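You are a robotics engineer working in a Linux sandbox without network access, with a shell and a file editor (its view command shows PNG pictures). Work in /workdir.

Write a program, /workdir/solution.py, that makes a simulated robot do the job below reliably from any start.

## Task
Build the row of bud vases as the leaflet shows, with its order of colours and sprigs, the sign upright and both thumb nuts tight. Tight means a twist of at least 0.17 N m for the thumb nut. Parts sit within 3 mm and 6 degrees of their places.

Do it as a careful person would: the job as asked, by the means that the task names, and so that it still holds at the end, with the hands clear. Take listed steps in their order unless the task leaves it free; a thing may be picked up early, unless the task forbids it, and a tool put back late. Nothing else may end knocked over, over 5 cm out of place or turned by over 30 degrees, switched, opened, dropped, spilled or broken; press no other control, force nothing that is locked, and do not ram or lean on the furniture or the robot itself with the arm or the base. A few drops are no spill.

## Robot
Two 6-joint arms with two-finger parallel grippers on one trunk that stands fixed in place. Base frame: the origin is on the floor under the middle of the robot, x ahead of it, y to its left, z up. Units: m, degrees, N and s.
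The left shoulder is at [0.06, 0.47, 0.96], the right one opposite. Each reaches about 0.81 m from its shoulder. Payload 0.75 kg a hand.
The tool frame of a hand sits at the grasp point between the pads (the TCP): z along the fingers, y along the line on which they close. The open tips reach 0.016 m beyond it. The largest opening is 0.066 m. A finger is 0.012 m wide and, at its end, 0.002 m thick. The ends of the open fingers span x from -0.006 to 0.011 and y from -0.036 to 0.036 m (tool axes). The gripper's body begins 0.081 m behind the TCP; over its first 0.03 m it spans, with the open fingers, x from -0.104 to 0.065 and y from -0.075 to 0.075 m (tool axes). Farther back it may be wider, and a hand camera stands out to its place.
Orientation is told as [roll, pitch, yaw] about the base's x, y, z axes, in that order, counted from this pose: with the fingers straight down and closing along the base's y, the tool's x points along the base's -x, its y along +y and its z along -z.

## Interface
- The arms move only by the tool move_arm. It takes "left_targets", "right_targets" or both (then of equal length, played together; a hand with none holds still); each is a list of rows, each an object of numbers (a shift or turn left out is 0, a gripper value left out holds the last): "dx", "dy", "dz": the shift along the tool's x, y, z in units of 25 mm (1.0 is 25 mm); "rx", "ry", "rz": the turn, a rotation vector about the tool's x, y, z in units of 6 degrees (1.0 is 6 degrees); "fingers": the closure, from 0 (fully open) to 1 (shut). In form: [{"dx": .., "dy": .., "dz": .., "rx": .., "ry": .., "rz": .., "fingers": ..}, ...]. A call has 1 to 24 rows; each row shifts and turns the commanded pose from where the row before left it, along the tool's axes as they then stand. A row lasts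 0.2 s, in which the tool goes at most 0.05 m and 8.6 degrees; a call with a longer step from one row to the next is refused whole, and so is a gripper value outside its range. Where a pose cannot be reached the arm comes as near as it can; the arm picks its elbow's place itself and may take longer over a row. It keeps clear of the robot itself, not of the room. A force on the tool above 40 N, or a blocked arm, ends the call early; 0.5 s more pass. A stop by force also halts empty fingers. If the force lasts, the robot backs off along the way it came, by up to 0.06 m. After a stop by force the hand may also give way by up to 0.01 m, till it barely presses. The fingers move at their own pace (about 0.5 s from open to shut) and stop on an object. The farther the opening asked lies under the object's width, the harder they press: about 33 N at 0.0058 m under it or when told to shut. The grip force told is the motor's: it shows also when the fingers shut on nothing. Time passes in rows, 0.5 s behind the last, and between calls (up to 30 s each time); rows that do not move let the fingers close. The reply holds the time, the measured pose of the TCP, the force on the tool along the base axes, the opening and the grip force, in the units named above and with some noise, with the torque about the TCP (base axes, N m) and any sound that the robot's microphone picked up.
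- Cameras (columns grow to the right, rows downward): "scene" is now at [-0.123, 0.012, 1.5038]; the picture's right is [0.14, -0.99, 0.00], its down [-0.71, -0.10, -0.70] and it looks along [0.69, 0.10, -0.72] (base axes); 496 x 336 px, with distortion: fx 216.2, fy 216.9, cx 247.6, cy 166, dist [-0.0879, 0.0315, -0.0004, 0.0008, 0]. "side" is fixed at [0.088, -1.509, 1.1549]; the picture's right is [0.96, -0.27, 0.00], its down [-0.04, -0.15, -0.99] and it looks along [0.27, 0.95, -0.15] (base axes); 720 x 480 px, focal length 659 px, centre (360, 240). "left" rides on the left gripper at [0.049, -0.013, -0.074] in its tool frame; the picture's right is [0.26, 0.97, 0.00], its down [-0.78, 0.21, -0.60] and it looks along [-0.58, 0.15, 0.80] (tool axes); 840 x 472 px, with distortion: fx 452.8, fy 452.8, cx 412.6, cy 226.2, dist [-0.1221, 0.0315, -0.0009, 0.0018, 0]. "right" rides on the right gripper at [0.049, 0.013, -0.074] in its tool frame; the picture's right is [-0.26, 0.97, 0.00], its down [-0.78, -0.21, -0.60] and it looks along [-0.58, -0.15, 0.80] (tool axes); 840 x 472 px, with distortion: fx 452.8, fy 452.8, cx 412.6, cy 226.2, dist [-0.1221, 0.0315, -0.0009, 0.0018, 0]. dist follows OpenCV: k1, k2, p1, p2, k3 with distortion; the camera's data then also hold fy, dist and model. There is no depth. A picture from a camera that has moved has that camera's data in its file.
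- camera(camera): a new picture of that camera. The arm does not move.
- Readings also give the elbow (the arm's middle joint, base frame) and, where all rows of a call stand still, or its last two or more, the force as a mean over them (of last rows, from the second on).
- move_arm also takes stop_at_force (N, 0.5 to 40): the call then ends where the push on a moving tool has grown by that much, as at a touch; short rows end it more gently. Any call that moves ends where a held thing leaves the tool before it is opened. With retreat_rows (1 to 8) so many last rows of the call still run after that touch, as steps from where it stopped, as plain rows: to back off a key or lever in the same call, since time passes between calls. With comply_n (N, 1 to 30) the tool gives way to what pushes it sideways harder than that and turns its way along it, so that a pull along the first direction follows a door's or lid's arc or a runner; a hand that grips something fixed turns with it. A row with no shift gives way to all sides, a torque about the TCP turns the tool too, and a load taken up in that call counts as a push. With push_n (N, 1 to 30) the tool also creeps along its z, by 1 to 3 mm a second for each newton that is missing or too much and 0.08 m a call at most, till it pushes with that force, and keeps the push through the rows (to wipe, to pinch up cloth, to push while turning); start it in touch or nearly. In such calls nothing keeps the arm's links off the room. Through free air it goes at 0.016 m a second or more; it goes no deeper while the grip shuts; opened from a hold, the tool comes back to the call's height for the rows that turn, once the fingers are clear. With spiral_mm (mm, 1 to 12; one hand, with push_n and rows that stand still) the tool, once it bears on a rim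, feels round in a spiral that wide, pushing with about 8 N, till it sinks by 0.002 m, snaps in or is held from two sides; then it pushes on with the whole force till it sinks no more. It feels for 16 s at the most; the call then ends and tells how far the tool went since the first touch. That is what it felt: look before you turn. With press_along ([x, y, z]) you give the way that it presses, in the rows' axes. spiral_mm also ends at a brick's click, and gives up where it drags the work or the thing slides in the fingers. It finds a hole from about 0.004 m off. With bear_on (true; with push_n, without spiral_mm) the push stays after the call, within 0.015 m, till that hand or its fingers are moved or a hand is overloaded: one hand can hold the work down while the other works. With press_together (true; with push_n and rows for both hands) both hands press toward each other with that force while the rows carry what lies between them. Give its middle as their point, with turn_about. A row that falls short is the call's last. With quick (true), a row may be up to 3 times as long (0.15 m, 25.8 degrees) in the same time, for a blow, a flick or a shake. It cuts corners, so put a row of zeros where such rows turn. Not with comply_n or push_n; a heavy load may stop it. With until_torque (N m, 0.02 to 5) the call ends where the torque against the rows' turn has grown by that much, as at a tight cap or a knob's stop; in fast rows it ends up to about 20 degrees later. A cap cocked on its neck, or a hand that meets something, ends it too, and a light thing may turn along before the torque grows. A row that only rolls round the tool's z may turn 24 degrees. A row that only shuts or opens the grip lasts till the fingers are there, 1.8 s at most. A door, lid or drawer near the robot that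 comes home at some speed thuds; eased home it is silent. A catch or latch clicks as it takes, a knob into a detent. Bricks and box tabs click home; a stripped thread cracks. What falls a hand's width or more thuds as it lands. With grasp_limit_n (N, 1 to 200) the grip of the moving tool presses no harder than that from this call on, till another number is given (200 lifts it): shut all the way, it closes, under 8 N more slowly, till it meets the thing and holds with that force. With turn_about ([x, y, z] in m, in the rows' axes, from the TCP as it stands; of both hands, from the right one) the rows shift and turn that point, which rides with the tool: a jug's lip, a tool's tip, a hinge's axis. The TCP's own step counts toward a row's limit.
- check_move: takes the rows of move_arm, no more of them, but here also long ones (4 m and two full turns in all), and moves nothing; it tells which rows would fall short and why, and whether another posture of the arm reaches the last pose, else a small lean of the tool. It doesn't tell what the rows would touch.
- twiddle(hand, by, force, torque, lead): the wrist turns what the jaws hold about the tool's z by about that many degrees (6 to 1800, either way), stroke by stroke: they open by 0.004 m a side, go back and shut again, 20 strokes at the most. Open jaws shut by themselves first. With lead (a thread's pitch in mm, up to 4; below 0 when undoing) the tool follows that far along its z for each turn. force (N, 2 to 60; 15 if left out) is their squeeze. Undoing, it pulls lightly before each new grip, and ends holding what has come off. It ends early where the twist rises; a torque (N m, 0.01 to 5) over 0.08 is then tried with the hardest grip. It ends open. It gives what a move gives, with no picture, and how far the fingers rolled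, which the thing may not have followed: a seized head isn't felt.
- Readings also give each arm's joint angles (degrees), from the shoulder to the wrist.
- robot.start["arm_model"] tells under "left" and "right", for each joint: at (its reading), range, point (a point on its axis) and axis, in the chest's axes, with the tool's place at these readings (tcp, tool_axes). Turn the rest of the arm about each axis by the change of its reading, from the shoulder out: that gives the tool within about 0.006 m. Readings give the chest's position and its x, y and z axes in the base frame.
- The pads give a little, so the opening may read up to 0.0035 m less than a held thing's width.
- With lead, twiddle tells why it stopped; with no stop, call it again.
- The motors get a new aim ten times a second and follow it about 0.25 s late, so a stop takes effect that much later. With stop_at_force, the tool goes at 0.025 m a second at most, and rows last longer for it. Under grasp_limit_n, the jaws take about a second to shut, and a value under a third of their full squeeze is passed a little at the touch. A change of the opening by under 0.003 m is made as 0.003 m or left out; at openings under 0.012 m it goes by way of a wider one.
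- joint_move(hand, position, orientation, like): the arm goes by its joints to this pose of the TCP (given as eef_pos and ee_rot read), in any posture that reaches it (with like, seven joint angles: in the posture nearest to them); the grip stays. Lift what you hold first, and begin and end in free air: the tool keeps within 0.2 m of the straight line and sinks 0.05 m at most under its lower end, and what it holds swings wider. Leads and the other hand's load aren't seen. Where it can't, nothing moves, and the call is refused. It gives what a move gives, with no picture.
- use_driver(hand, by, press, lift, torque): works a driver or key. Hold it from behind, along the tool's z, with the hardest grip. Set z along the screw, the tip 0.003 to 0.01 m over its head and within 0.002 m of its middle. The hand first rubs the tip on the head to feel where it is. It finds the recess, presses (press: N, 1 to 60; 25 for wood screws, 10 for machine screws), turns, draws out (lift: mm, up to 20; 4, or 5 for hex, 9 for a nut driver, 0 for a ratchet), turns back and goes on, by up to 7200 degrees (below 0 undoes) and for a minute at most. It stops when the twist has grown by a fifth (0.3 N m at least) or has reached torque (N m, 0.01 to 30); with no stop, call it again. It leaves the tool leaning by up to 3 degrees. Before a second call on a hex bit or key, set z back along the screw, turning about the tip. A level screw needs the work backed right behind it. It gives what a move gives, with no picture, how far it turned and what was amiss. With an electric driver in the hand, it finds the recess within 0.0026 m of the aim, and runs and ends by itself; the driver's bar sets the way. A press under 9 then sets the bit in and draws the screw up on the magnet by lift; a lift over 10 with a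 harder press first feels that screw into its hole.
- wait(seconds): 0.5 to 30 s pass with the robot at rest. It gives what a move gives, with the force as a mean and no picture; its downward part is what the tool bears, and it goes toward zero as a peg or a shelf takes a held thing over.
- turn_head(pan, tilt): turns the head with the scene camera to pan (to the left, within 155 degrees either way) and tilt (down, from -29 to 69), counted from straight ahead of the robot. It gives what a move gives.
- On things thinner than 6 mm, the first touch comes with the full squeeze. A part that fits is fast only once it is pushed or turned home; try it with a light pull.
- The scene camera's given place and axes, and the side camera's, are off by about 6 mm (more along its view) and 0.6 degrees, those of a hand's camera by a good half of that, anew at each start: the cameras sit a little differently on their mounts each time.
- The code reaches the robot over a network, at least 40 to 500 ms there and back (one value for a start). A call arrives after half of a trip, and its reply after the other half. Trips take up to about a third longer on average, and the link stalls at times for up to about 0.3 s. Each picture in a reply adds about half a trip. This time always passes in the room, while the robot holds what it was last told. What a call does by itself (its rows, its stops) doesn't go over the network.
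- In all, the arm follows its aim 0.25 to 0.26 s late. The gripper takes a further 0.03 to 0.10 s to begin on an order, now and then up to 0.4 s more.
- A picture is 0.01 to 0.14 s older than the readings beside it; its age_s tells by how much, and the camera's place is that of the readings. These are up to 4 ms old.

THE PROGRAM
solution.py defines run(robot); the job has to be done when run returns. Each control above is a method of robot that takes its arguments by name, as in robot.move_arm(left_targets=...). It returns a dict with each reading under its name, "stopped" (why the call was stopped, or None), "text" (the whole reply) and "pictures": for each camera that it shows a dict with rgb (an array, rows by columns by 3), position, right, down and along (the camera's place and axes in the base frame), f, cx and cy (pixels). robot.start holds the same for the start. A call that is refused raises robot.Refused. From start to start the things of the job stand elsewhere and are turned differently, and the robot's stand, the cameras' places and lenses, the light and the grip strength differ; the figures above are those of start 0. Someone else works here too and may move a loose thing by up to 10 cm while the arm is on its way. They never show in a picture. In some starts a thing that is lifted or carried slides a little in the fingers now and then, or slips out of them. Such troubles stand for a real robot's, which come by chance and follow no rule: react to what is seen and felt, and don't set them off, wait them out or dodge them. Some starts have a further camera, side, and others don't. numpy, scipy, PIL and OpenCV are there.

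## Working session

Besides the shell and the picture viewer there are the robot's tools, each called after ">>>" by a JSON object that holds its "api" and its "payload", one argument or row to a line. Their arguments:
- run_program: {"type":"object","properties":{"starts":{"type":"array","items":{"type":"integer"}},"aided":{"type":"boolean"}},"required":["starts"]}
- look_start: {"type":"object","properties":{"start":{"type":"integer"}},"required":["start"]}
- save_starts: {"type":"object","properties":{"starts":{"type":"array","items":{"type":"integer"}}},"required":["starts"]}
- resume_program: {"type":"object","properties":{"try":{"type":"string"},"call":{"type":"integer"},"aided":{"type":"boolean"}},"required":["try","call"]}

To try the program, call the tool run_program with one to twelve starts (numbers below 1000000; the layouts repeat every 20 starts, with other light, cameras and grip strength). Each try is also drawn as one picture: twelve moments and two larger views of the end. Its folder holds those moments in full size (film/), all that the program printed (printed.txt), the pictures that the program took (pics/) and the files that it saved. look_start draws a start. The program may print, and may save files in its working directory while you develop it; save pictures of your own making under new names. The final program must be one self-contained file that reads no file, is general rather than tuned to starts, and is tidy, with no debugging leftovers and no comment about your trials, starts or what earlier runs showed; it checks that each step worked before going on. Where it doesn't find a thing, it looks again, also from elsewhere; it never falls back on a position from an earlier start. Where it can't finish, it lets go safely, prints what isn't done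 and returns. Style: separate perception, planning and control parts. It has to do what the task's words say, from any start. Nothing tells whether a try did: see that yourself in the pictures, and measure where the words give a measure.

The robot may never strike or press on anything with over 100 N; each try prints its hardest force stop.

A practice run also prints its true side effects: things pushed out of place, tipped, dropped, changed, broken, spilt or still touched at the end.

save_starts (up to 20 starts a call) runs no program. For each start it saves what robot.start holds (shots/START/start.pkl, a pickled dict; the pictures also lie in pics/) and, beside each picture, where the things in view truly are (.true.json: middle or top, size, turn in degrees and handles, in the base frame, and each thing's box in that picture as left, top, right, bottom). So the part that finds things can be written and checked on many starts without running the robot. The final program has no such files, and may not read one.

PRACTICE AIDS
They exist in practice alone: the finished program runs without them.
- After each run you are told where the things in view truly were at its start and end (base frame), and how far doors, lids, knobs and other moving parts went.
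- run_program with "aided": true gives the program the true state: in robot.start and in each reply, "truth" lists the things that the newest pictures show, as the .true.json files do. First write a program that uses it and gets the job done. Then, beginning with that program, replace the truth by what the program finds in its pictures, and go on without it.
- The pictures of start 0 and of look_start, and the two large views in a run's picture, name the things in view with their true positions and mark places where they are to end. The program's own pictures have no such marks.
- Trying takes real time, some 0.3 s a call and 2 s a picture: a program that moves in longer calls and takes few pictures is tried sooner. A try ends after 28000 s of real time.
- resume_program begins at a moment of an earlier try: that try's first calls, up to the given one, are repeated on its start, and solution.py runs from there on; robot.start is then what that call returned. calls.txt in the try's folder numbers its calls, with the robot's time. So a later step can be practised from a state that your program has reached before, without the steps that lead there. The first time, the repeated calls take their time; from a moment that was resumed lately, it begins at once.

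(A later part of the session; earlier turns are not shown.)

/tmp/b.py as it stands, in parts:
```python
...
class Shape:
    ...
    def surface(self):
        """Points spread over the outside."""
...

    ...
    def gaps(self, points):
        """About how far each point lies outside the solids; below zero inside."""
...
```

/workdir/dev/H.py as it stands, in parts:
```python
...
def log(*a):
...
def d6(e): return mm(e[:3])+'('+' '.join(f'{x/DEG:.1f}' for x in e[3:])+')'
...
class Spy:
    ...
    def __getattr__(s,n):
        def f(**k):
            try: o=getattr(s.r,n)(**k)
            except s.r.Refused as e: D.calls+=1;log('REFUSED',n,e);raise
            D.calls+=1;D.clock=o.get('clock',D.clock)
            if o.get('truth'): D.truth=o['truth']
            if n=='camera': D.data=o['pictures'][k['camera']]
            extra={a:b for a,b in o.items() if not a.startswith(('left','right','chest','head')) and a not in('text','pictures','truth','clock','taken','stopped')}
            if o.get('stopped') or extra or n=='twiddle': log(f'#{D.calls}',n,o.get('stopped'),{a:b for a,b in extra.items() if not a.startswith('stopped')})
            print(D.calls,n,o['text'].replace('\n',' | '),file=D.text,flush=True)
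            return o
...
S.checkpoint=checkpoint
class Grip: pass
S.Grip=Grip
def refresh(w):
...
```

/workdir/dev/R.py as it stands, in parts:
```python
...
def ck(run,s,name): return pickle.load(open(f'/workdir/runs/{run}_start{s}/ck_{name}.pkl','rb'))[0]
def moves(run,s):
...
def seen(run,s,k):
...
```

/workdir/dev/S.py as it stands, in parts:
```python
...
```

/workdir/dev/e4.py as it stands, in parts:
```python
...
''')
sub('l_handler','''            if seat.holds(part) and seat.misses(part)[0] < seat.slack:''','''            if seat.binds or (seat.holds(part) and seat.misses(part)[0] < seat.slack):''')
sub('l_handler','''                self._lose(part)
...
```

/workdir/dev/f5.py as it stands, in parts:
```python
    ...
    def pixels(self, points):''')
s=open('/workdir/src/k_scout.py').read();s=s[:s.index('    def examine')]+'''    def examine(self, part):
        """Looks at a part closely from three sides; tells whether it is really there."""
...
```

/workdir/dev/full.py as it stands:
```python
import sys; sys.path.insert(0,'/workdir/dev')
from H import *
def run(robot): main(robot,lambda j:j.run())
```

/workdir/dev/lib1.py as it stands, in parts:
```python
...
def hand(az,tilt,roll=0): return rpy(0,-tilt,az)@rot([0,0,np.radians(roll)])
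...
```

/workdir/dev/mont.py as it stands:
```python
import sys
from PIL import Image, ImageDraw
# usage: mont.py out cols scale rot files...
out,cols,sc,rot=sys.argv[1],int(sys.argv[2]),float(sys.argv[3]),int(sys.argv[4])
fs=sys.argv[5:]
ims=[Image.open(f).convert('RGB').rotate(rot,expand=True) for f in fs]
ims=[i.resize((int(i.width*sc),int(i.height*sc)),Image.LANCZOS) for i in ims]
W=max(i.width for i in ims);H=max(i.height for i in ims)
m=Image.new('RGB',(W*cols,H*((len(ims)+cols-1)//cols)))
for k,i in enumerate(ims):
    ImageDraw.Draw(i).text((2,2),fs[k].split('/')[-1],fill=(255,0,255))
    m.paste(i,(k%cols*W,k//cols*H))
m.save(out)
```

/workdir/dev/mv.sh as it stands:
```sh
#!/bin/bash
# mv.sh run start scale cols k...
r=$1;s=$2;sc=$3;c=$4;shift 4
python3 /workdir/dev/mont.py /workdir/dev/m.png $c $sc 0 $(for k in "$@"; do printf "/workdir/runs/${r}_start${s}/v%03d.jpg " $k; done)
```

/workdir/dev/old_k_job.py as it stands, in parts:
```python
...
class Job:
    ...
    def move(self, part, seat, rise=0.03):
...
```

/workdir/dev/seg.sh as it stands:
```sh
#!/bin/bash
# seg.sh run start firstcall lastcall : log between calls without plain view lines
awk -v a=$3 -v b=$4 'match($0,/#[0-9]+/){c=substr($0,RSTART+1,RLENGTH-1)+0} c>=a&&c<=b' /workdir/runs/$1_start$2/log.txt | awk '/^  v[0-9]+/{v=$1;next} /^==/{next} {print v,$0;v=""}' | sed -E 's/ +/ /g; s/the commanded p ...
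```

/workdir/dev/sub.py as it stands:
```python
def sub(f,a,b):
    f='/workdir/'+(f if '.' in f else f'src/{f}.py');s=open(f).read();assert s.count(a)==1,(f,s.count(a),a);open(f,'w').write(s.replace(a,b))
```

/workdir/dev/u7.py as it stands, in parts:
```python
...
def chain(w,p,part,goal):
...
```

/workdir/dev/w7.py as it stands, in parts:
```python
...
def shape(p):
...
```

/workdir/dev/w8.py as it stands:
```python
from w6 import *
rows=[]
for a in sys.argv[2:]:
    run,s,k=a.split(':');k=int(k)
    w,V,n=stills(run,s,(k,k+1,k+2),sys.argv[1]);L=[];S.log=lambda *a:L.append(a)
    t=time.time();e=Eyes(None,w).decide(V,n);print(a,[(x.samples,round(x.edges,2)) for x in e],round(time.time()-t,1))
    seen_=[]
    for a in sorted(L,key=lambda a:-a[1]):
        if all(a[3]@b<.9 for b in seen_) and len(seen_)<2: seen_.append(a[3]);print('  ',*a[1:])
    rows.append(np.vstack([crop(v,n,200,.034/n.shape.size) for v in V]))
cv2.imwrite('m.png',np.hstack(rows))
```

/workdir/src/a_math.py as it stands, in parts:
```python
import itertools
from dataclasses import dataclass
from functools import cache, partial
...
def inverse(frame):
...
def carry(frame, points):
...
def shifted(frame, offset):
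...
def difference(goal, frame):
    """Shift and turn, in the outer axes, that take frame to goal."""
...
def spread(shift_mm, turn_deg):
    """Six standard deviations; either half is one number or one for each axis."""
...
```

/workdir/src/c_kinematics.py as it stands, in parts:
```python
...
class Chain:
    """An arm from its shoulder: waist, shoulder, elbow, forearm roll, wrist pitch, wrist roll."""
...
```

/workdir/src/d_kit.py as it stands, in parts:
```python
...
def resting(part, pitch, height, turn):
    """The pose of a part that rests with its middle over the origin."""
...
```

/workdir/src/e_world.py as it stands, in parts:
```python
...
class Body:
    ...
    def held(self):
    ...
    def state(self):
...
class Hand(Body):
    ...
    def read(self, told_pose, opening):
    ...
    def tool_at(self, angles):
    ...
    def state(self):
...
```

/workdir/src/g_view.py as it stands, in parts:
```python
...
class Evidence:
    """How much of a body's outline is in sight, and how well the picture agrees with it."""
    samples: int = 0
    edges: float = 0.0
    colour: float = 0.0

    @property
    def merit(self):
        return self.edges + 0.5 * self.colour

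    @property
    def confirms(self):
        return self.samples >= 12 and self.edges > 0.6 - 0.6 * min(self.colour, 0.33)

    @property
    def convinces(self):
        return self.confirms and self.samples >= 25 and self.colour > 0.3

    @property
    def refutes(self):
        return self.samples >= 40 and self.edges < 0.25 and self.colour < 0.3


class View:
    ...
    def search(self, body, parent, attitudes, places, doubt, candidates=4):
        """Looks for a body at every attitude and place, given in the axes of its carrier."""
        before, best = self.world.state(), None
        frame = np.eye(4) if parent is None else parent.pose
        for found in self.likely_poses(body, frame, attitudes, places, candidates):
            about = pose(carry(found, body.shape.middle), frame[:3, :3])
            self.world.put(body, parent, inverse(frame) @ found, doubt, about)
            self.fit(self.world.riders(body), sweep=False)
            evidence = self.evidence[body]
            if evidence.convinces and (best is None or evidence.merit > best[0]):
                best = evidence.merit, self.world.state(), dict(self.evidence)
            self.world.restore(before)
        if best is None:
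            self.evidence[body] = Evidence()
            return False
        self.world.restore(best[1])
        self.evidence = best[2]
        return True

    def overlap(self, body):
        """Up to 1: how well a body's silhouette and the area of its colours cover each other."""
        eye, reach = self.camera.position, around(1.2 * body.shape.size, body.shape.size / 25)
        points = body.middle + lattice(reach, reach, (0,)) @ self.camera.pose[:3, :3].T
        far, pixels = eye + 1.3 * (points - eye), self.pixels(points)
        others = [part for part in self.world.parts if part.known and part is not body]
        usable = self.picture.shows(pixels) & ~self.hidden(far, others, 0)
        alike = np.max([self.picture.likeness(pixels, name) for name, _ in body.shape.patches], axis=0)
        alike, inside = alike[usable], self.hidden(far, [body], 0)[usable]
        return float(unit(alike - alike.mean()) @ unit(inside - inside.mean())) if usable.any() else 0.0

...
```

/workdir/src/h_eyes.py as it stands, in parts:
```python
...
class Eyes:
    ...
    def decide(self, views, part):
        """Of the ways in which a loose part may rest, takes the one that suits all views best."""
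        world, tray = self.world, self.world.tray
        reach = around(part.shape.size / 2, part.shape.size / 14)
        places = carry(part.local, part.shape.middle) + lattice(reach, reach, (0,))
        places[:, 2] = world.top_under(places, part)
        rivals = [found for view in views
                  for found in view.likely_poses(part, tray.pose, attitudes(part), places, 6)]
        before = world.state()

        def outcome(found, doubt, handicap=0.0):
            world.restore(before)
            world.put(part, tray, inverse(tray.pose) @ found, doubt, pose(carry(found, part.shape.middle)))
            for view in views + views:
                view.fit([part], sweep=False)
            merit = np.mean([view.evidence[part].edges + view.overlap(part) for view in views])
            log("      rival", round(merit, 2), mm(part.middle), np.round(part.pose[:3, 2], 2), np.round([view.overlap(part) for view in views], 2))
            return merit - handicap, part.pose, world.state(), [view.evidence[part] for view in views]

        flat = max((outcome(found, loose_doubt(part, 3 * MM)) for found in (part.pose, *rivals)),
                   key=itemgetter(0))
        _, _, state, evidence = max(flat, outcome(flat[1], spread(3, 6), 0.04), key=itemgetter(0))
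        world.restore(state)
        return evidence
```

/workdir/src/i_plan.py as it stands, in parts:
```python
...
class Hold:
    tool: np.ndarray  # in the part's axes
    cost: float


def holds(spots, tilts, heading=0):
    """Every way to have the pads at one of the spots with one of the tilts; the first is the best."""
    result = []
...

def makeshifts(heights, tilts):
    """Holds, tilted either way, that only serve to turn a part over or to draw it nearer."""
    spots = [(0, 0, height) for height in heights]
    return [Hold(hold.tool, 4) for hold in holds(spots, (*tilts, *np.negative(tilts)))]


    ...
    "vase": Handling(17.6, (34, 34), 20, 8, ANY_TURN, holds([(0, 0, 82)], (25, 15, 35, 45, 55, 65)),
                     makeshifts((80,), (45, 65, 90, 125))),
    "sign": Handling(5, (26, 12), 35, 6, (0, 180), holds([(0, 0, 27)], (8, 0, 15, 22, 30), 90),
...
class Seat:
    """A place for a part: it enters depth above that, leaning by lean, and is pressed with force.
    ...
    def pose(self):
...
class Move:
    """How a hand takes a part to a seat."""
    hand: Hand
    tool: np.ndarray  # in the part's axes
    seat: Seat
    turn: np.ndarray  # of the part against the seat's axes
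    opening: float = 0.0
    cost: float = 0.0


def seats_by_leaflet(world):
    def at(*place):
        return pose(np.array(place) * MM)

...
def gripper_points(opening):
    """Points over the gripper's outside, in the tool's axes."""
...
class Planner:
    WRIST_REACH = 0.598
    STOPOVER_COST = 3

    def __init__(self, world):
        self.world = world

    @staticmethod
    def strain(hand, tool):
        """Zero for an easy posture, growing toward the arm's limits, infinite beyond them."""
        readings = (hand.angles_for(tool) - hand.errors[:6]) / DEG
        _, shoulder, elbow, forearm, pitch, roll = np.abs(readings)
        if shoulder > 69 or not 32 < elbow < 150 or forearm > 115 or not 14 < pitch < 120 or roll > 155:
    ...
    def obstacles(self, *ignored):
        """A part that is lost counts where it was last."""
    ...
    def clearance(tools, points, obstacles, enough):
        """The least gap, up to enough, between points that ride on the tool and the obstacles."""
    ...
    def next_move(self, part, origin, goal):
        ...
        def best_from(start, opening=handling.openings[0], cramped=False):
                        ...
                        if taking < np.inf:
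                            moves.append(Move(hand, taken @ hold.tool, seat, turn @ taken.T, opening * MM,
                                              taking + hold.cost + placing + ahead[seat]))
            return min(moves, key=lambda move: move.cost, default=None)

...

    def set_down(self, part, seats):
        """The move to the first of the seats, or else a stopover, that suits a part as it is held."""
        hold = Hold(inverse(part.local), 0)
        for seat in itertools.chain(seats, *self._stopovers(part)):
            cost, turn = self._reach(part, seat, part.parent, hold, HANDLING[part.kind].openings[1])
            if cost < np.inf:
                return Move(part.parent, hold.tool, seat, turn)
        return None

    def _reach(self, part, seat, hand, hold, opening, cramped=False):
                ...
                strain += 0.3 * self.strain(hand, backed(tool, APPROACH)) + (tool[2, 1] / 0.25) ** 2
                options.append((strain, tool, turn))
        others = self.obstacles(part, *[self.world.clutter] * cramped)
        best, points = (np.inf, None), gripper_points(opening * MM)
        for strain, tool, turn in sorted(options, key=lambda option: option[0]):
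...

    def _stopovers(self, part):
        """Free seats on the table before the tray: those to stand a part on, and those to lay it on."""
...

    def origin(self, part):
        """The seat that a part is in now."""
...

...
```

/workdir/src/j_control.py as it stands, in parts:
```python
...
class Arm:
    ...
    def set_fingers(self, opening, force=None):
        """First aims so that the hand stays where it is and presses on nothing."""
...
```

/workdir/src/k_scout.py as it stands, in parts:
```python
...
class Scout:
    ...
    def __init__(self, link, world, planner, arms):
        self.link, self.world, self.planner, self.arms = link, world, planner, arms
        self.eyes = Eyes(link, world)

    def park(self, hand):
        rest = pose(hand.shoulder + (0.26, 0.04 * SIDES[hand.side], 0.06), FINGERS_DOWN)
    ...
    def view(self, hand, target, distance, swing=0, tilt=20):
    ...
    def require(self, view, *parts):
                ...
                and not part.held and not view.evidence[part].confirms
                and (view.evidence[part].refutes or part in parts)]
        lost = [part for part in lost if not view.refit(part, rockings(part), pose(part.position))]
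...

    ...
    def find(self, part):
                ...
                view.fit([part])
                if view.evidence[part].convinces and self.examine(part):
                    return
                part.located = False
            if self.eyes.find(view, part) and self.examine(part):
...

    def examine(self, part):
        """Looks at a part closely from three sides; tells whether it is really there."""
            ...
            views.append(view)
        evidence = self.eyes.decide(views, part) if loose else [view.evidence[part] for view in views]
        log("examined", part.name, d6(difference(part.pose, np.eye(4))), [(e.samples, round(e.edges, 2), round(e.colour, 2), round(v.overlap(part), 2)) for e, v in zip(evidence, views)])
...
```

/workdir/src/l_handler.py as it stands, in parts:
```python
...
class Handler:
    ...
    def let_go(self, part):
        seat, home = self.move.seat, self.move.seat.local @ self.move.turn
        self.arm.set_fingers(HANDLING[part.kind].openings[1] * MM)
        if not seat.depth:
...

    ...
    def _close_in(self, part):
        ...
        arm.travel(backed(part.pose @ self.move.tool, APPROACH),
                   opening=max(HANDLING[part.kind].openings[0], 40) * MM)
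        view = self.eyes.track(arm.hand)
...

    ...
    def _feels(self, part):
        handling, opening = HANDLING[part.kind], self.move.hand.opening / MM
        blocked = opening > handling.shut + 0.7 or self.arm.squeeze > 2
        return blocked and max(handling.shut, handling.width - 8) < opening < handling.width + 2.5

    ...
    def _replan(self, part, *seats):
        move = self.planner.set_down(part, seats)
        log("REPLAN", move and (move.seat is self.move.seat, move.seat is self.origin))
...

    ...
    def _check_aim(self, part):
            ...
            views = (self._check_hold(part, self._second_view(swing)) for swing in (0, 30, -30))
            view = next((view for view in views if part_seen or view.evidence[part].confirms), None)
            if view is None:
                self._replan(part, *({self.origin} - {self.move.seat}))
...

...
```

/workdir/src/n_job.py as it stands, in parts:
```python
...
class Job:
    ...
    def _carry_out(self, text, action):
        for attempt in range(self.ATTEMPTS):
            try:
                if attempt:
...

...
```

View /workdir/dev/m.png

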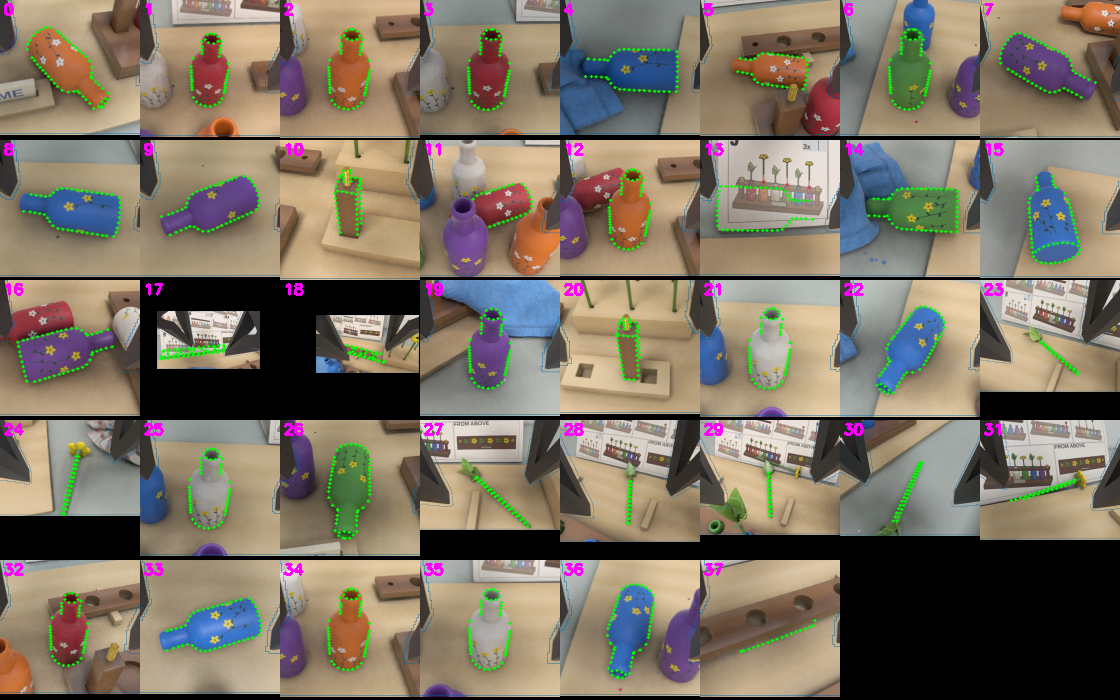

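```bash
cd /workdir/dev; cat > f6.py <<'E'
from sub import sub
sub('g_view','''    @property
    def merit(self):
        return self.edges + 0.5 * self.colour

''','')
sub('g_view','''            evidence = self.evidence[body]
            if evidence.convinces and (best is None or evidence.merit > best[0]):
                best = evidence.merit, self.world.state(), dict(self.evidence)''','''            merit = self.merit(body) + 0.25 * self.evidence[body].colour
            if self.evidence[body].convinces and (best is None or merit > best[0]):
                best = merit, self.world.state(), dict(self.evidence)''')
sub('g_view','''    def overlap(self, body):''','''    def merit(self, body):
        return self.evidence[body].edges + 0.5 * self.overlap(body)

    def overlap(self, body):''')
sub('h_eyes','np.mean([view.evidence[part].edges + view.overlap(part) for view in views])','np.mean([view.merit(part) for view in views])')
sub('h_eyes','''world.state(), [view.evidence[part] for view in views]
''','''world.state(), [dict(view.evidence) for view in views]
''')
sub('h_eyes','''        return evidence
''','''        for view, own in zip(views, evidence):
            view.evidence = own
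''')
s=open('/workdir/src/k_scout.py').read();s=s[:s.index('        evidence = self.eyes.decide')]+'''        if loose:
            self.eyes.decide(views, part)
        log("examined", part.name, d6(difference(part.pose, np.eye(4))), [(e.samples, round(e.edges, 2), round(e.colour, 2), round(v.overlap(part), 2)) for v in views for e in [v.evidence[part]]])
        views = [view for view in views if view.evidence[part].samples >= 25]
        return (any(view.evidence[part].convinces for view in views)
                and all(view.evidence[part].confirms for view in views)
                and (not loose or np.mean([view.merit(part) for view in views]) > 0.78))
'''
open('/workdir/src/k_scout.py','w').write(s)
sub('i_plan','''    cost: float


def holds''','''    cost: float
    wider: float = 0  # millimetres by which the part is wider there than where it is usually held


def holds''')
sub('i_plan','def makeshifts(heights, tilts):','def makeshifts(heights, tilts, wider=0):')
sub('i_plan','[Hold(hold.tool, 4) for','[Hold(hold.tool, 4, wider) for')
sub('i_plan','makeshifts((80,), (45, 65, 90, 125))),','makeshifts((80,), (45, 65, 90, 125)) + makeshifts((44, 16), (55, 90, 120), 22)),')
sub('i_plan','''    opening: float = 0.0
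    cost: float = 0.0
''','''    opening: float = 0.0
    cost: float = 0.0

    @property
    def tool(self):
        return self.hold.tool
''')
sub('i_plan','''    tool: np.ndarray  # in the part's axes
    seat: Seat''','''    hold: Hold
    seat: Seat''')
sub('i_plan','''                            moves.append(Move(hand, taken @ hold.tool, seat, turn @ taken.T, opening * MM,
                                              taking + hold.cost + placing + ahead[seat]))''','''                            moves.append(Move(hand, replace(hold, tool=taken @ hold.tool), seat,
                                              turn @ taken.T, (opening + hold.wider) * MM,
                                              taking + hold.cost + placing + ahead[seat]))''')
sub('a_math','import dataclass','import dataclass, replace')
sub('i_plan','''    def set_down(self, part, seats):''','''    def set_down(self, part, hold, seats):''')
sub('i_plan','hold = Hold(inverse(part.local), 0)','hold = replace(hold, tool=inverse(part.local))')
sub('i_plan','Move(part.parent, hold.tool, seat, turn)','Move(part.parent, hold, seat, turn)')
sub('i_plan','gripper_points(opening * MM)','gripper_points((opening + hold.wider) * MM)')
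sub('l_handler','self.planner.set_down(part, seats)','self.planner.set_down(part, self.move.hold, seats)')
sub('l_handler','self.arm.set_fingers(HANDLING[part.kind].openings[1] * MM)','self.arm.set_fingers((HANDLING[part.kind].openings[1] + self.move.hold.wider) * MM)')
sub('l_handler','opening=max(HANDLING[part.kind].openings[0], 40) * MM)','opening=max(self.move.opening, 0.04))')
sub('l_handler','self.move.hand.opening / MM\n','self.move.hand.opening / MM - self.move.hold.wider\n')
E
python3 f6.py; sed -i 's/^class Grip: pass/class Grip: pass\nMove.__setstate__=lambda s,d:s.__dict__.update({"hold":Hold(d.get("tool"),0),**d})/' H.py; python3 w9.py | head -2;  python3 w6.py | cut -c1-70; bash seg.sh 031 134 499 700 | grep -vE "^ *(at|wiggle) " | cut -c1-115 | awk '{k=($1~/^v/)?$2:$1} k=="hold"&&n++>1{next} k!="hold"&&k!="in"{n=0} {print}' | head -40
```

```text
132 orange vase (-5.2 126.0 19.9) [0.38 0.92 0.  ] l tilt -55 (0.0 -0.0 16.0) c15.1 via (-211.9 -67.0 13.9)90 [21.8s] -> l tilt 45 (0.0 0.0 82.0) c2.1 [0.3s]
134 red vase (30.6 251.9 19.8) [-0.36  0.93  0.  ] l tilt 90 (0.0 0.0 16.0) c13.5 via (-211.9 257.0 13.9)90 [17.2s] -> l tilt 45 (0.0 0.0 82.0) c1.4 [0.2s]
v147 hold 0.0178 (-0.2 -1.0 -0.8)(0.4 0.1 2.2) vase:79,77,83 base:502,60,41
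 LOST [('orange vase', Evidence(samples=51, edges=0.09108276914860483, colour=0.026954368548871493))]
 SETBACK place the green vase not seen where expected: orange vase 499
v153 examined orange vase (472.8 104.4 763.2)(-0.0 0.2 -14.7) [(105, 0.75, 0.73), (115, 0.81, 0.82), (118, 0.76, 0.
v154 TRACK tray (540.8 23.6 748.1)(0.0 0.0 0.3) 0.49501739275044465
 hold 0.0178 (0.2 -1.2 -1.0)(0.5 -0.0 2.4) vase:111,79,2 base:17,8,50
v155 hold 0.0178 (0.1 -1.3 -0.7)(0.4 -0.5 2.5) vase:78,77,83 base:496,70,59
v156 TRACK tray (540.8 23.6 748.1)(0.0 0.0 0.2) 0.4686534909782175
 hold 0.0178 (0.4 -1.4 -1.0)(0.3 -0.6 2.7) vase:111,81,2 base:57,11,30
 in (7.8 0.9)
v157 TRACK tray (540.8 23.6 748.1)(0.0 0.0 0.2) 0.4809828650190337
 hold 0.0178 (0.6 -1.4 -1.2)(0.2 -0.5 2.8) vase:110,81,2 base:42,8,50
v158 hold 0.0178 (0.4 -1.4 -1.0)(0.2 -0.4 2.8) vase:94,69,79 base:433,74,70
v159 TRACK tray (540.8 23.6 748.0)(0.0 0.0 0.2) 0.4686011005792651
 hold 0.0178 (1.3 -1.4 -2.2)(0.3 -0.5 2.7) vase:107,83,2 base:57,12,29
 in (8.1 1.3)
v160 TRACK tray (540.8 23.6 748.0)(0.0 0.0 0.2) 0.47408060364955956
 hold 0.0178 (1.4 -1.4 -2.4)(0.3 -0.6 2.7) vase:107,83,2 base:41,8,50
v161 hold 0.0178 (0.6 -1.4 -1.3)(0.3 0.1 2.7) vase:93,69,75 base:440,72,69
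v162 TRACK tray (540.8 23.6 748.0)(0.0 0.0 0.2) 0.46400687378933625
 hold 0.0178 (0.8 -1.5 -1.6)(0.4 0.2 2.7) vase:108,81,2 base:55,12,27
 in (7.7 0.3)
v163 TRACK tray (540.8 23.6 748.0)(0.0 0.0 0.3) 0.47740263556375884
 hold 0.0178 (1.0 -1.4 -1.8)(0.3 0.2 2.8) vase:111,79,2 base:37,7,50
v164 hold 0.0178 (0.6 -1.4 -1.6)(0.2 0.9 2.9) vase:90,73,71 base:442,73,66
v165 TRACK tray (540.8 23.6 748.0)(0.0 0.0 0.3) 0.46494104821913573
 hold 0.0178 (1.5 -1.4 -2.7)(0.7 1.0 2.4) vase:108,82,2 base:51,10,24
 in (8.1 1.8)
v166 TRACK tray (540.8 23.6 748.0)(0.0 0.0 0.3) 0.47070108927628523
 hold 0.0178 (1.6 -1.2 -3.0)(0.5 0.8 2.6) vase:107,81,2 base:25,3,50
v167 hold 0.0178 (0.7 -1.2 -1.8)(0.4 1.4 2.7) vase:90,71,70 base:459,73,64
v168 TRACK tray (540.8 23.6 747.9)(0.0 0.0 0.2) 0.4551068686353231
 hold 0.0178 (0.8 -1.2 -2.1)(0.3 1.4 2.8) vase:105,78,1 base:50,5,31
 in (8.0 1.4)
v169 TRACK tray (540.8 23.6 747.9)(0.0 0.0 0.2) 0.471197016105816
 hold 0.0178 (1.0 -1.2 -2.4)(0.3 1.3 2.8) vase:105,82,2 base:29,6,50
v170 hold 0.0178 (0.8 -1.2 -2.2)(0.1 0.9 2.9) vase:92,69,73 base:441,72,66
v171 TRACK tray (540.7 23.6 747.9)(0.0 0.0 0.2) 0.45782575938736136
 hold 0.0178 (1.9 -1.3 -3.8)(0.4 1.9 2.7) vase:106,82,2 base:50,6,28
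 in (8.2 2.2)Traceback (most recent call last):
  File "/workdir/dev/w6.py", line 16, in <module>
    t=time.time();e=Eyes(None,w).decide(V,n);print(s,[(x.samples,round(x.edges,2)) for x in e],round(time.time()-t,1))
                                                                                            ^
TypeError: 'NoneType' object is not iterable
```

```bash
cd /workdir/dev; sed -i 's/e=Eyes(None,w).decide(V,n);/Eyes(None,w).decide(V,n);e=[v.evidence[n] for v in V];/' w6.py w8.py x1.py; bash seg.sh 031 134 439 498 | grep -E "tilt|released|examined"| cut -c1-100; bash mv.sh 031 134 .62 2 147 152 155 156
```

```text
v137 examined green vase (509.7 437.6 771.8)(-83.3 74.8 66.6) [(131, 0.79, 0.74), (150, 0.71, 0.76),
 green vase left tilt 65 (0.0 0.0 82.0) (509.7 437.6 771.8) 
```

View /workdir/dev/m.png

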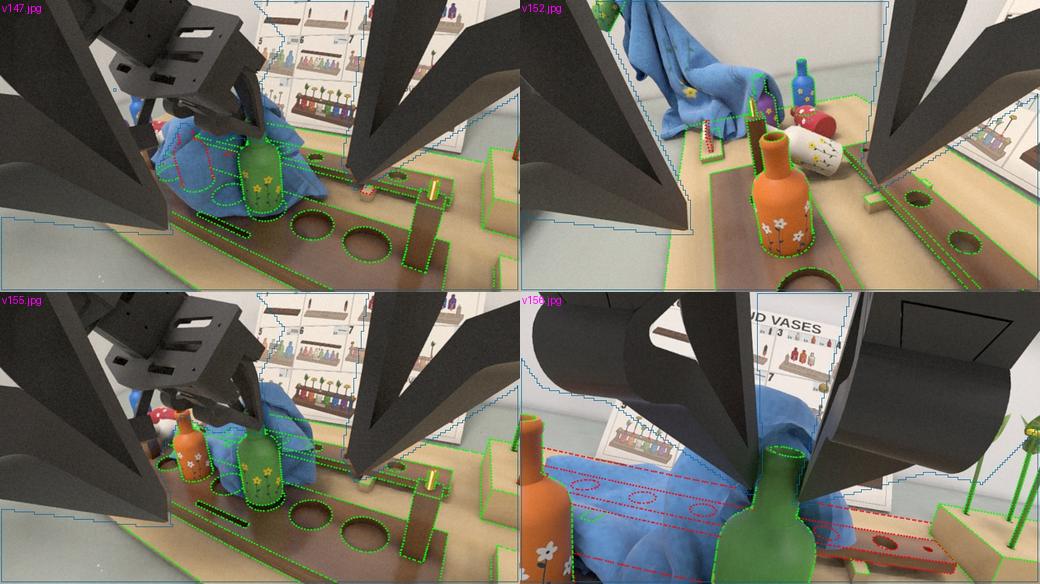

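```bash
cd /workdir/dev; cat > f7.py <<'E'
from sub import sub
sub('i_plan','''                options.append((strain, tool, turn))
''','''                options.append((strain + self._intrusion(tool) / (1.5 * MM), tool, turn))
''')
sub('i_plan','''    def _stopovers(self, part):''','''    def _intrusion(self, tool):
        """How far the pads reach in among the things beside the tray, which they might pinch."""
        clutter = self.world.clutter
        return max(0, -clutter.shape.gaps(carry(inverse(clutter.pose) @ tool, [PAD]))[0])

    def _stopovers(self, part):''')
E
python3 f7.py; ls ../runs/030_start126/ck_x*; cat > x2.py <<'E'
from w9 import *
w,v,h=seen('031',134,137);refresh(w);p=Planner(w);part=w.vases[3];print(chain(w,p,part,seats_by_leaflet(w)[part]))
w,v,h=seen('030',126,80);refresh(w);p=Planner(w);part=w.vases[4];print(chain(w,p,part,seats_by_leaflet(w)[part]))
M=[m for m in moves('031',135) if 840<=m['call']<=848];w=ck('031',135,'x848').world;refresh(w);p=Planner(w)
for m in M[-1:]:
    h=w.hands[m['side']];print(m['call'],m['side'],len(m['path']))
    for q in [*m['path'][-9::2],m['q']]:
        t=h.tool_at(q);P=gripper_points(.04);g=sorted((round(1e3*p.clearance([t],P,[b],.05)),b.name) for b in p.obstacles())[:3]
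        print(mm(t[:3,3]),t[:3,2],g,mm(carry(h.parent.pose,Chain(q).joints[4])))
E
python3 x2.py; bash seg.sh 031 135 835 850 | head -5; grep -E "^848 " ../runs/031_start135/text.txt | grep -oE "(left|right)_(force|wrist_torque): [^|]*"
```

```text
../runs/030_start126/ck_x129.pkl
../runs/030_start126/ck_x253.pkl
../runs/030_start126/ck_x274.pkl
../runs/030_start126/ck_x292.pkl
../runs/030_start126/ck_x311.pkl
../runs/030_start126/ck_x330.pkl
../runs/030_start126/ck_x349.pkl
../runs/030_start126/ck_x367.pkl
../runs/030_start126/ck_x386.pkl
../runs/030_start126/ck_x405.pkl
l tilt 55 (0.0 0.0 16.0) c8.5 via (-211.9 257.0 13.9)90 [19.1s] -> l tilt 45 (0.0 0.0 82.0) c1.0 [0.2s]
l tilt 55 (0.0 0.0 16.0) c10.7 via (-211.9 257.0 13.9)90 [20.1s] -> l tilt 45 (0.0 0.0 82.0) c1.0 [0.3s]
848 right 47
(618.6 -82.4 913.6) [ 0.47  0.48 -0.74] [(16, 'flower sprig'), (48, 'flower sprig'), (50, 'base')] (523.7 -177.5 1061.5)
(618.6 -82.4 885.9) [ 0.47  0.48 -0.74] [(1, 'flower sprig'), (34, 'flower sprig'), (41, 'money plant sprig')] (523.7 -177.5 1033.8)
(618.6 -82.4 858.1) [ 0.47  0.48 -0.74] [(1, 'flower sprig'), (33, 'money plant sprig'), (34, 'rail')] (523.7 -177.5 1006.0)
(618.6 -82.4 830.4) [ 0.47  0.48 -0.74] [(2, 'flower sprig'), (21, 'rail'), (31, 'purple vase')] (523.7 -177.5 978.3)
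(618.6 -82.4 802.7) [ 0.47  0.48 -0.74] [(6, 'flower sprig'), (13, 'sprig rack'), (20, 'rail rack')] (523.7 -177.5 950.6)
(633.2 -70.4 880.6) [ 0.54  0.52 -0.67] [(-2, 'flower sprig'), (39, 'money plant sprig'), (43, 'flower sprig')] (525.4 -173.4 1013.6)
v213 examined money plant sprig (609.5 -132.8 753.1)(-48.0 75.5 51.7) [(122, 0.75, 0.54), (95, 0.79, 0.64), (101, 0.78, 0.5)]
 money plant sprig right tilt 125 (-0.0 0.0 90.0) (609.5 -132.8 753.1) via table
 #848 move_arm stopped in row 24 (right hand): the force on the tool passed its limit at 40 N (the readings are from after the stop); 
 SETBACK place the money plant sprig stopped in row 24 (right hand): the force on the tool passed its limit at 40 N (the readings are f
 #849 move_arm None {'stops so far': '1, the hardest at 40 N'}
left_force: [-0.2, 0.3, 0.0] 
left_wrist_torque: [-0.03, 0.0, -0.06] 
right_force: [6.6, 6.7, 1.0] 
right_wrist_torque: [-0.68, 0.26, -0.54] 
```

```bash
cd /workdir/dev; cat > x3.py <<'E'
from u7 import *
for run,s in (('025',4),('030',121)):
    j=ck(run,s,'s21');w=j.world;refresh(w);p=Planner(w);seats=seats_by_leaflet(w);t=time.time()
    for part in (*w.posts,*w.vases,w.sign,w.rail,*w.nuts,*w.sprigs):
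        import re
        print(part.name,re.sub(r' \[.*?\]','',chain(w,p,part,seats[part])).replace('-0.0','0.0'))
        w.put(part,seats[part].carrier,seats[part].local,spread(.1,.1))
    print(round(time.time()-t),file=sys.stderr)
E
python3 x3.py > o1.txt; cat > f8.py <<'E'
from sub import sub
sub('i_plan','''            way += [shifted(way[-1], Z * up) for up in (0.015, 0.04)]
            way += [shifted(tool, Z * lift * share) for share in (0.2, 0.5, 1)]
            gap = self.clearance(way, points, others, 0.012)
''','''            way += [shifted(tool, Z * lift * share) for share in (0.2, 0.5, 1)]
            gap = self.clearance(way, points, others, 0.012)
            if gap > -MM:  # the quicker ways down and up need more room
                shafts = [shifted(way[k], Z * up) for k in (3, -1) for up in np.arange(0.012, 0.14, 0.012)]
                gap = self.clearance(shafts, points, others, gap + 4 * MM) - 4 * MM
''')
E
python3 f8.py; python3 x3.py > o2.txt; diff o1.txt o2.txt; (bash seg.sh 031 135 850 3000; echo; bash seg.sh 031 136 1100 1700) | grep -E "sprig (l|r)|released|SETBACK|DROP|REPLAN" | sed -E 's/\.[0-9]//g; s/SETBACK place the//; s/(money plant|flower) sprig/\1/g; s/sprig://' | cut -c1-80 | head -64
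```

```text
 money plant right tilt 125 (-0 0 90) (609 -133 752) via table
v227 released (-1 0 0)(0 -0 1) 189,77,85
 money plant right tilt 45 (0 -0 114) (315 -315 743) 
v236 released (-0 1 -0)(1 -0 -0) 57,82,74
 money plant right tilt 45 (0 0 108) (642 -238 749) 
  money plant not seen where expected: base 938
 money plant right tilt 45 (0 0 108) (642 -238 749) 
  money plant not seen where expected: base 971
 money plant right tilt 45 (0 0 108) (642 -238 749) 
  money plant not seen where expected: base 1004
 money plant right tilt 45 (0 0 108) (642 -238 749) 
  money plant not seen where expected: base 1037
 money plant right tilt 45 (0 0 108) (642 -238 749) 
  money plant not seen where expected: base 1070
 money plant right tilt 45 (0 0 108) (642 -238 749) 
v300 released (1 1 -0)(2 -2 -0) 56,66,77
 flower right tilt 68 (-0 0 108) (572 -357 749) 
 DROP flower (551 -338 968)
  flower dropped for practice 1153
 flower right tilt 76 (0 0 108) (477 -476 757) 
 REPLAN (False, False)
  flower the flower is not seen in the fingers 1258
 REPLAN (False, False)
  flower the flower is not seen in the fingers 1273
 REPLAN (False, False)
  flower the flower is not seen in the fingers 1287
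 REPLAN (False, False)
  flower the flower is not seen in the fingers 1301
 REPLAN (False, False)
  flower the flower is not seen in the fingers 1315
 REPLAN (False, False)
 REPLAN (False, False)
v350 released (1 -2 -1)(1 -2 0) 102,86,38
 flower right tilt 45 (0 0 108) (573 -297 749) 
v359 released (1 -0 -0)(0 -2 -0) 80,69,77
 flower right tilt 45 (0 -0 108) (573 -236 749) 
  flower the flower is not quite where it was 1386
 flower right tilt 45 (0 0 108) (572 -237 749) 
v375 released (-0 3 0)(4 0 -0) 80,86,64
v270 released (0 1 0)(2 -0 0) 46,87,74
 flower right tilt 52 (0 0 108) (593 -348 748) 
  flower the flower is not quite where it was 1111
 flower right tilt 52 (0 -0 108) (595 -346 748) 
 DROP flower (569 -198 916)
  flower dropped for practice 1147
 flower right tilt 50 (0 0 90) (699 20 759) via table
v298 released (12 6 -0)(0 -0 -6) 178,65,68
 flower right tilt 52 (0 0 108) (272 72 747) 
  flower the flower is not quite where it was 1214
 flower left tilt 90 (0 0 60) (270 71 751) via table
v314 released (1 -0 0)(0 0 -0) 164,82,66
 flower left tilt 90 (0 0 60) (255 63 755) via table
v323 released (0 1 0)(0 0 -1) 169,82,69
 flower left tilt 90 (0 0 60) (254 64 754) via table
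v332 released (-0 1 1)(0 0 -1) 167,83,71
 flower left tilt 90 (0 0 60) (254 64 754) via table
v341 released (1 0 1)(0 0 -1) 165,83,70
 flower left tilt 90 (0 0 60) (255 63 754) via table
v350 released (1 2 0)(0 0 -1) 166,80,65
 flower left tilt 90 (0 0 60) (255 65 754) via table
v359 released (1 2 0)(0 0 -1) 167,83,70
  flower the flower cannot be taken to its place 1400
 flower left tilt 90 (0 0 60) (255 65 754) via table
v368 released (2 1 0)(0 0 -1) 162,84,6615
15
29
29
```

```bash
cd /workdir/dev; bash seg.sh 031 135 930 938 | head -4;  bash seg.sh 031 135 1235 1273 | cut -c1-110| head -16
```

```text
 #930 move_arm None {'stops so far': '1, the hardest at 40 N'}
v236 released (-0.0 1.2 -0.0)(1.2 -0.6 -0.0) sprig:57,82,74
 #932 move_arm None {'stops so far': '1, the hardest at 40 N'}
v237 second (-0.5 -0.8 -0.0)(-2.8 0.5 -0.0) sprig:30,87,81
 #1235 move_arm None {'stops so far': '1, the hardest at 40 N'}
 #1236 move_arm None {'stops so far': '1, the hardest at 40 N'}
 #1237 move_arm None {'stops so far': '1, the hardest at 40 N'}
 at (90.5 1.1)
 #1238 move_arm None {'stops so far': '1, the hardest at 40 N'}
 at (85.7 0.3)
 #1239 move_arm None {'stops so far': '1, the hardest at 40 N'}
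 at (79.2 1.1)
 #1240 move_arm None {'stops so far': '1, the hardest at 40 N'}
 wiggle (76.4 0.6)
 #1241 move_arm None {'stops so far': '1, the hardest at 40 N'}
 at (72.9 0.1)
 #1242 move_arm None {'stops so far': '1, the hardest at 40 N'}
 at (43.9 0.5)
 #1243 move_arm None {'stops so far': '1, the hardest at 40 N'}
 wiggle (24.7 4.0)
```

```bash
cd /workdir/dev; sed -i "s/'taken','stopped')}/'taken','stopped','stops so far')}/" H.py; sed -i 's|/^==/{next}|/^==/{next} /None ..stops so far/{next}|' seg.sh; bash seg.sh 031 135 934 938 | head -4;  bash seg.sh 031 135 1225 1273 | cut -c1-100| grep -v "^ at" | head -22; bash mv.sh 031 135 .55 2 238 328 329 333
```

```text
v238 TRACK base (-80.6 0.0 0.1)(0.0 0.0 -0.1) 0.38938678473650024
 LOST [('base', Evidence(samples=57, edges=0.14867242268464875, colour=0.00019495679241258372))]
 SETBACK place the money plant sprig not seen where expected: base 938
 wiggle (25.6 6.4)
 wiggle (25.2 6.6)
v322 hold 0.0036 (0.1 -0.7 0.0)(0.2 3.0 -0.9) sprig:67,76,63 vase:0,0,50
 in (26.8 1.4)
v323 hold 0.0036 (0.2 -0.8 -0.0)(0.2 3.0 -0.8) sprig:69,73,63 vase:0,0,50
v324 hold 0.0036 (0.8 -0.9 -3.2)(0.3 4.7 -0.9) sprig:86,43,33 vase:59,59,51
 wiggle (76.4 0.6)
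 wiggle (24.7 4.0)
 wiggle (24.7 5.9)
 wiggle (24.6 5.9)
v325 hold 0.0036 (0.9 -0.5 -3.3)(0.2 5.0 -0.7) sprig:67,79,55 vase:0,0,50
 in (25.7 1.7)
v326 hold 0.0036 (0.9 -0.4 -3.3)(0.2 5.0 -0.7) sprig:65,79,55 vase:0,0,50
v327 hold 0.0036 (0.9 -0.4 -3.3)(0.2 5.0 -0.7) sprig:19,24,17 vase:46,69,53
v328 hold 0.0036 (0.9 -0.4 -3.3)(0.2 5.0 -0.7) sprig:24,30,15 vase:47,69,53
v329 hold 0.0036 (0.8 -0.4 -1.8)(0.2 2.8 -0.7) sprig:82,40,18 vase:43,75,61
 REPLAN (False, False)
 SETBACK place the flower sprig the flower sprig is not seen in the fingers 1258
v330 hold 0.0036 (-0.0 -0.1 -0.0)(0.0 -0.0 -0.2) sprig:68,80,57 tray:25,85,50
v331 hold 0.0036 (-0.0 -0.1 -0.0)(0.0 -0.0 -0.2) sprig:85,16,24 tray:110,85,99
v332 hold 0.0036 (-0.0 -0.1 -0.0)(0.0 -0.0 -0.2) sprig:78,4,11 tray:153,84,81
v333 hold 0.0036 (-0.0 -0.2 0.0)(0.0 -0.0 -0.2) sprig:97,29,15 tray:50,79,66
```

View /workdir/dev/m.png

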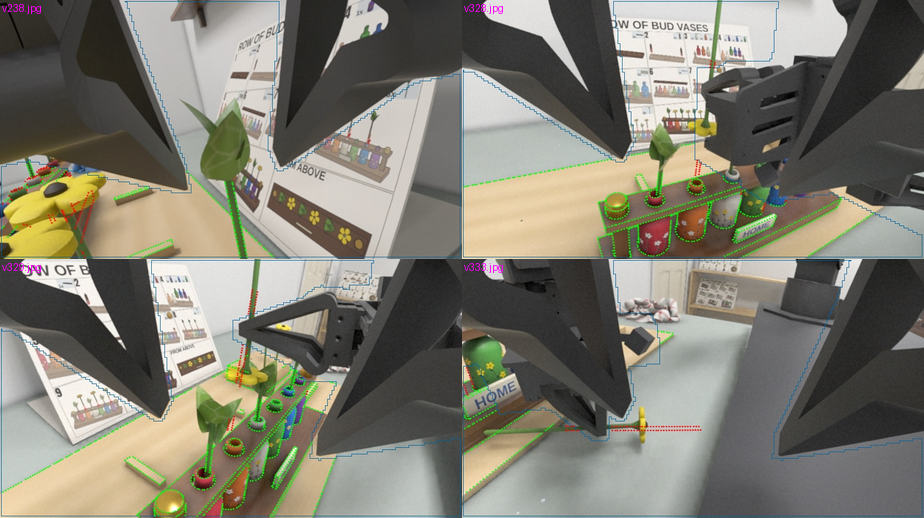

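```bash
cd /workdir/dev; cat > f9.py <<'E'
from sub import sub
sub('k_scout','''        self.eyes = Eyes(link, world)
''','''        self.eyes = Eyes(link, world)
        self.cleared = set()  # parts that were missed in this step, and yet were in their places
''')
sub('k_scout','''                and (view.evidence[part].refutes or part in parts)]''','''                and (part in parts or (view.evidence[part].refutes and part not in self.cleared))]''')
sub('k_scout','''                if view.evidence[part].convinces and self.examine(part):
''','''                if view.evidence[part].convinces and self.examine(part):
                    self.cleared.add(part)
''')
sub('n_job','''        for attempt in range(self.ATTEMPTS):
''','''        self.scout.cleared.clear()
        for attempt in range(self.ATTEMPTS):
''')
sub('l_handler','''            view = next((view for view in views if part_seen or view.evidence[part].confirms), None)
''','''            sure = part_seen or not self.move.seat.depth
            view = next((view for view in views if sure or view.evidence[part].confirms), None)
''')
s=open('/workdir/src/i_plan.py').read();a=s.index('    def _stopovers');b=s.index('    def origin')
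s=s[:a]+'''    def _stopovers(self, part):
        """Seats on the table before the tray: those to stand a part on, and those to lay it on."""
        stops = [], []
        for pitch, height, _ in RESTS[part.kind]:
            ys = self.STOPOVER_YS[:3] if pitch else self.STOPOVER_YS
            for turn in range(0, 360, 30) if pitch % 180 else (0,):
                stops[pitch > 0].extend(self._free_seats(part, resting(part, pitch, height, turn), ys))
        return stops

    def _free_seats(self, part, attitude, ys):
        points, others = part.shape.surface(), self.obstacles(part, self.world.surroundings)
        x = -192 * MM - carry(attitude, points)[:, 0].max()
        for y in ys:
            seat = Seat(self.world.tray, shifted(attitude, (x, y * MM, -TRAY_HEIGHT * MM)), slack=8)
            if (part.held or not seat.holds(part)) and self.clearance([seat.pose], points, others, 0.03) > 0.02:
                yield seat

'''+s[b:]
open('/workdir/src/i_plan.py','w').write(s)
sub('i_plan','''    STOPOVER_COST = 3
''','''    STOPOVER_COST = 3
    STOPOVER_YS = (-20, -250, 210, 20, -60, 70, -110)
''')
sub('i_plan','''        """The move to the first of the seats, or else a stopover, that suits a part as it is held."""
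        hold = replace(hold, tool=inverse(part.local))
        for seat in itertools.chain(seats, *self._stopovers(part)):
''','''        """The move to the first of the seats, or else a stopover, that suits a part as it is held.
        The last resort is to lower it onto the table as it hangs."""
        hold, hanging = replace(hold, tool=inverse(part.local)), pose(axes=FINGERS_DOWN) @ part.local
        hanging[2, 3] -= min(carry(hanging, part.shape.surface())[:, 2].min(), -0.018)
        for seat in itertools.chain(seats, *self._stopovers(part),
                                    self._free_seats(part, hanging, self.STOPOVER_YS)):
''')
E
python3 f9.py; python3 x3.py > o2.txt; diff o1.txt o2.txt; python3 v6.py nut 1 12 | tail -3;  python3 v6.py post 1 12 | tail -4
```

```text
nut 1 (438.0 -321.5 753.8) 0 235 r tilt 0 (1.7 -1.0 9.5) c3.2 36 1
nut 0 (402.1 -197.9 754.1) 0 46 r tilt 0 (-1.7 1.0 9.5) c9.1 via (-203.9 -20.0 -6.0)0 36 9
12 12
post 1 (482.1 -313.3 770.1) 90 152 r tilt 45 (0.0 0.0 66.0) c4.6 36 0
post 0 (480.7 -243.6 770.7) 90 261 r tilt 90 (0.0 0.0 62.0) c18.4 via (-279.6 -45.0 2.8)90 36 10
post 1 (504.4 -347.9 770.1) 90 359 None None 14
10 1229
29
```

```bash
cd /workdir/dev; cat v6.py; python3 v6.py post 1 12 | grep None; python3 v6.py vase 2 16 | grep -E "None|^[0-9]"
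```

```text
from u7 import *
kind,seed,N=sys.argv[1],int(sys.argv[2]),int(sys.argv[3]);rng=np.random.default_rng(seed)
if kind=='real':
    for s,c,f in ((126,'x274',lambda w:w.vases[4]),(131,'x366',lambda w:w.nuts[0])):
        w=ck('030',s,c).world;refresh(w);part=f(w);part.located=True;p=Planner(w);print(chain(w,p,part,seats_by_leaflet(w)[part]))
    sys.exit()
n=ok=0
while n<N:
    k=rng.integers(6 if kind=='vase' else 2)
    w=ck('030',124,f"s{dict(vase=19,post=21,nut=11)[kind]-k}").world;refresh(w);p=Planner(w);seats=seats_by_leaflet(w)
    part=getattr(w,kind+'s')[k];a=carry(inverse(w.tray.pose),part.position)[:2];b=carry(inverse(w.tray.pose),seats[part].pose[:3,3])[:2]
    if k==0 and kind!='vase': b=np.array([-.2,-.02])
    mid=a+(b-a)*rng.uniform(0,1)**2+rng.normal(0,.045,2);turn=rng.uniform(0,360)
    pitch,h,_=RESTS[kind][rng.integers(3) if kind=='nut' else 1]
    z=w.top_under(np.r_[mid,0][None],part)[0];way=rotation(Z*turn*DEG)@Y;loc=None
    for d in np.arange(0,rng.uniform(.001,.08) if pitch==90 and kind!='post' else .001,.001):
        l=shifted(resting(part,pitch,h,turn),np.r_[mid,z]+way*d);w.put(part,w.tray,l,spread(.1,.1))
        if p.clearance([shifted(part.pose,Z*.001)],part.shape.surface(),p.obstacles(part,w.clutter),.01)<0: break
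        loc=l
    if loc is None or z>.02: continue
    w.put(part,w.tray,loc,spread(.1,.1));n+=1;t=time.time();m=p.next_move(part,p.origin(part),seats[part]);ok+=m is not None
    print(part.name,k,mm(part.middle),pitch,round(turn),txt(m,seats[part]),m and round(m.opening*1e3),round(time.time()-t),flush=True)
print(ok,n)
post 0 (217.8 -95.7 748.7) 90 195 None None 14
post 1 (504.4 -347.9 770.1) 90 359 None None 14
16 16
```

```bash
cd /workdir; mkdir -p dev/snap/033 && cp src/*.py dev/snap/033/; cp dev/full.py solution.py
```

```text
(no output)
```

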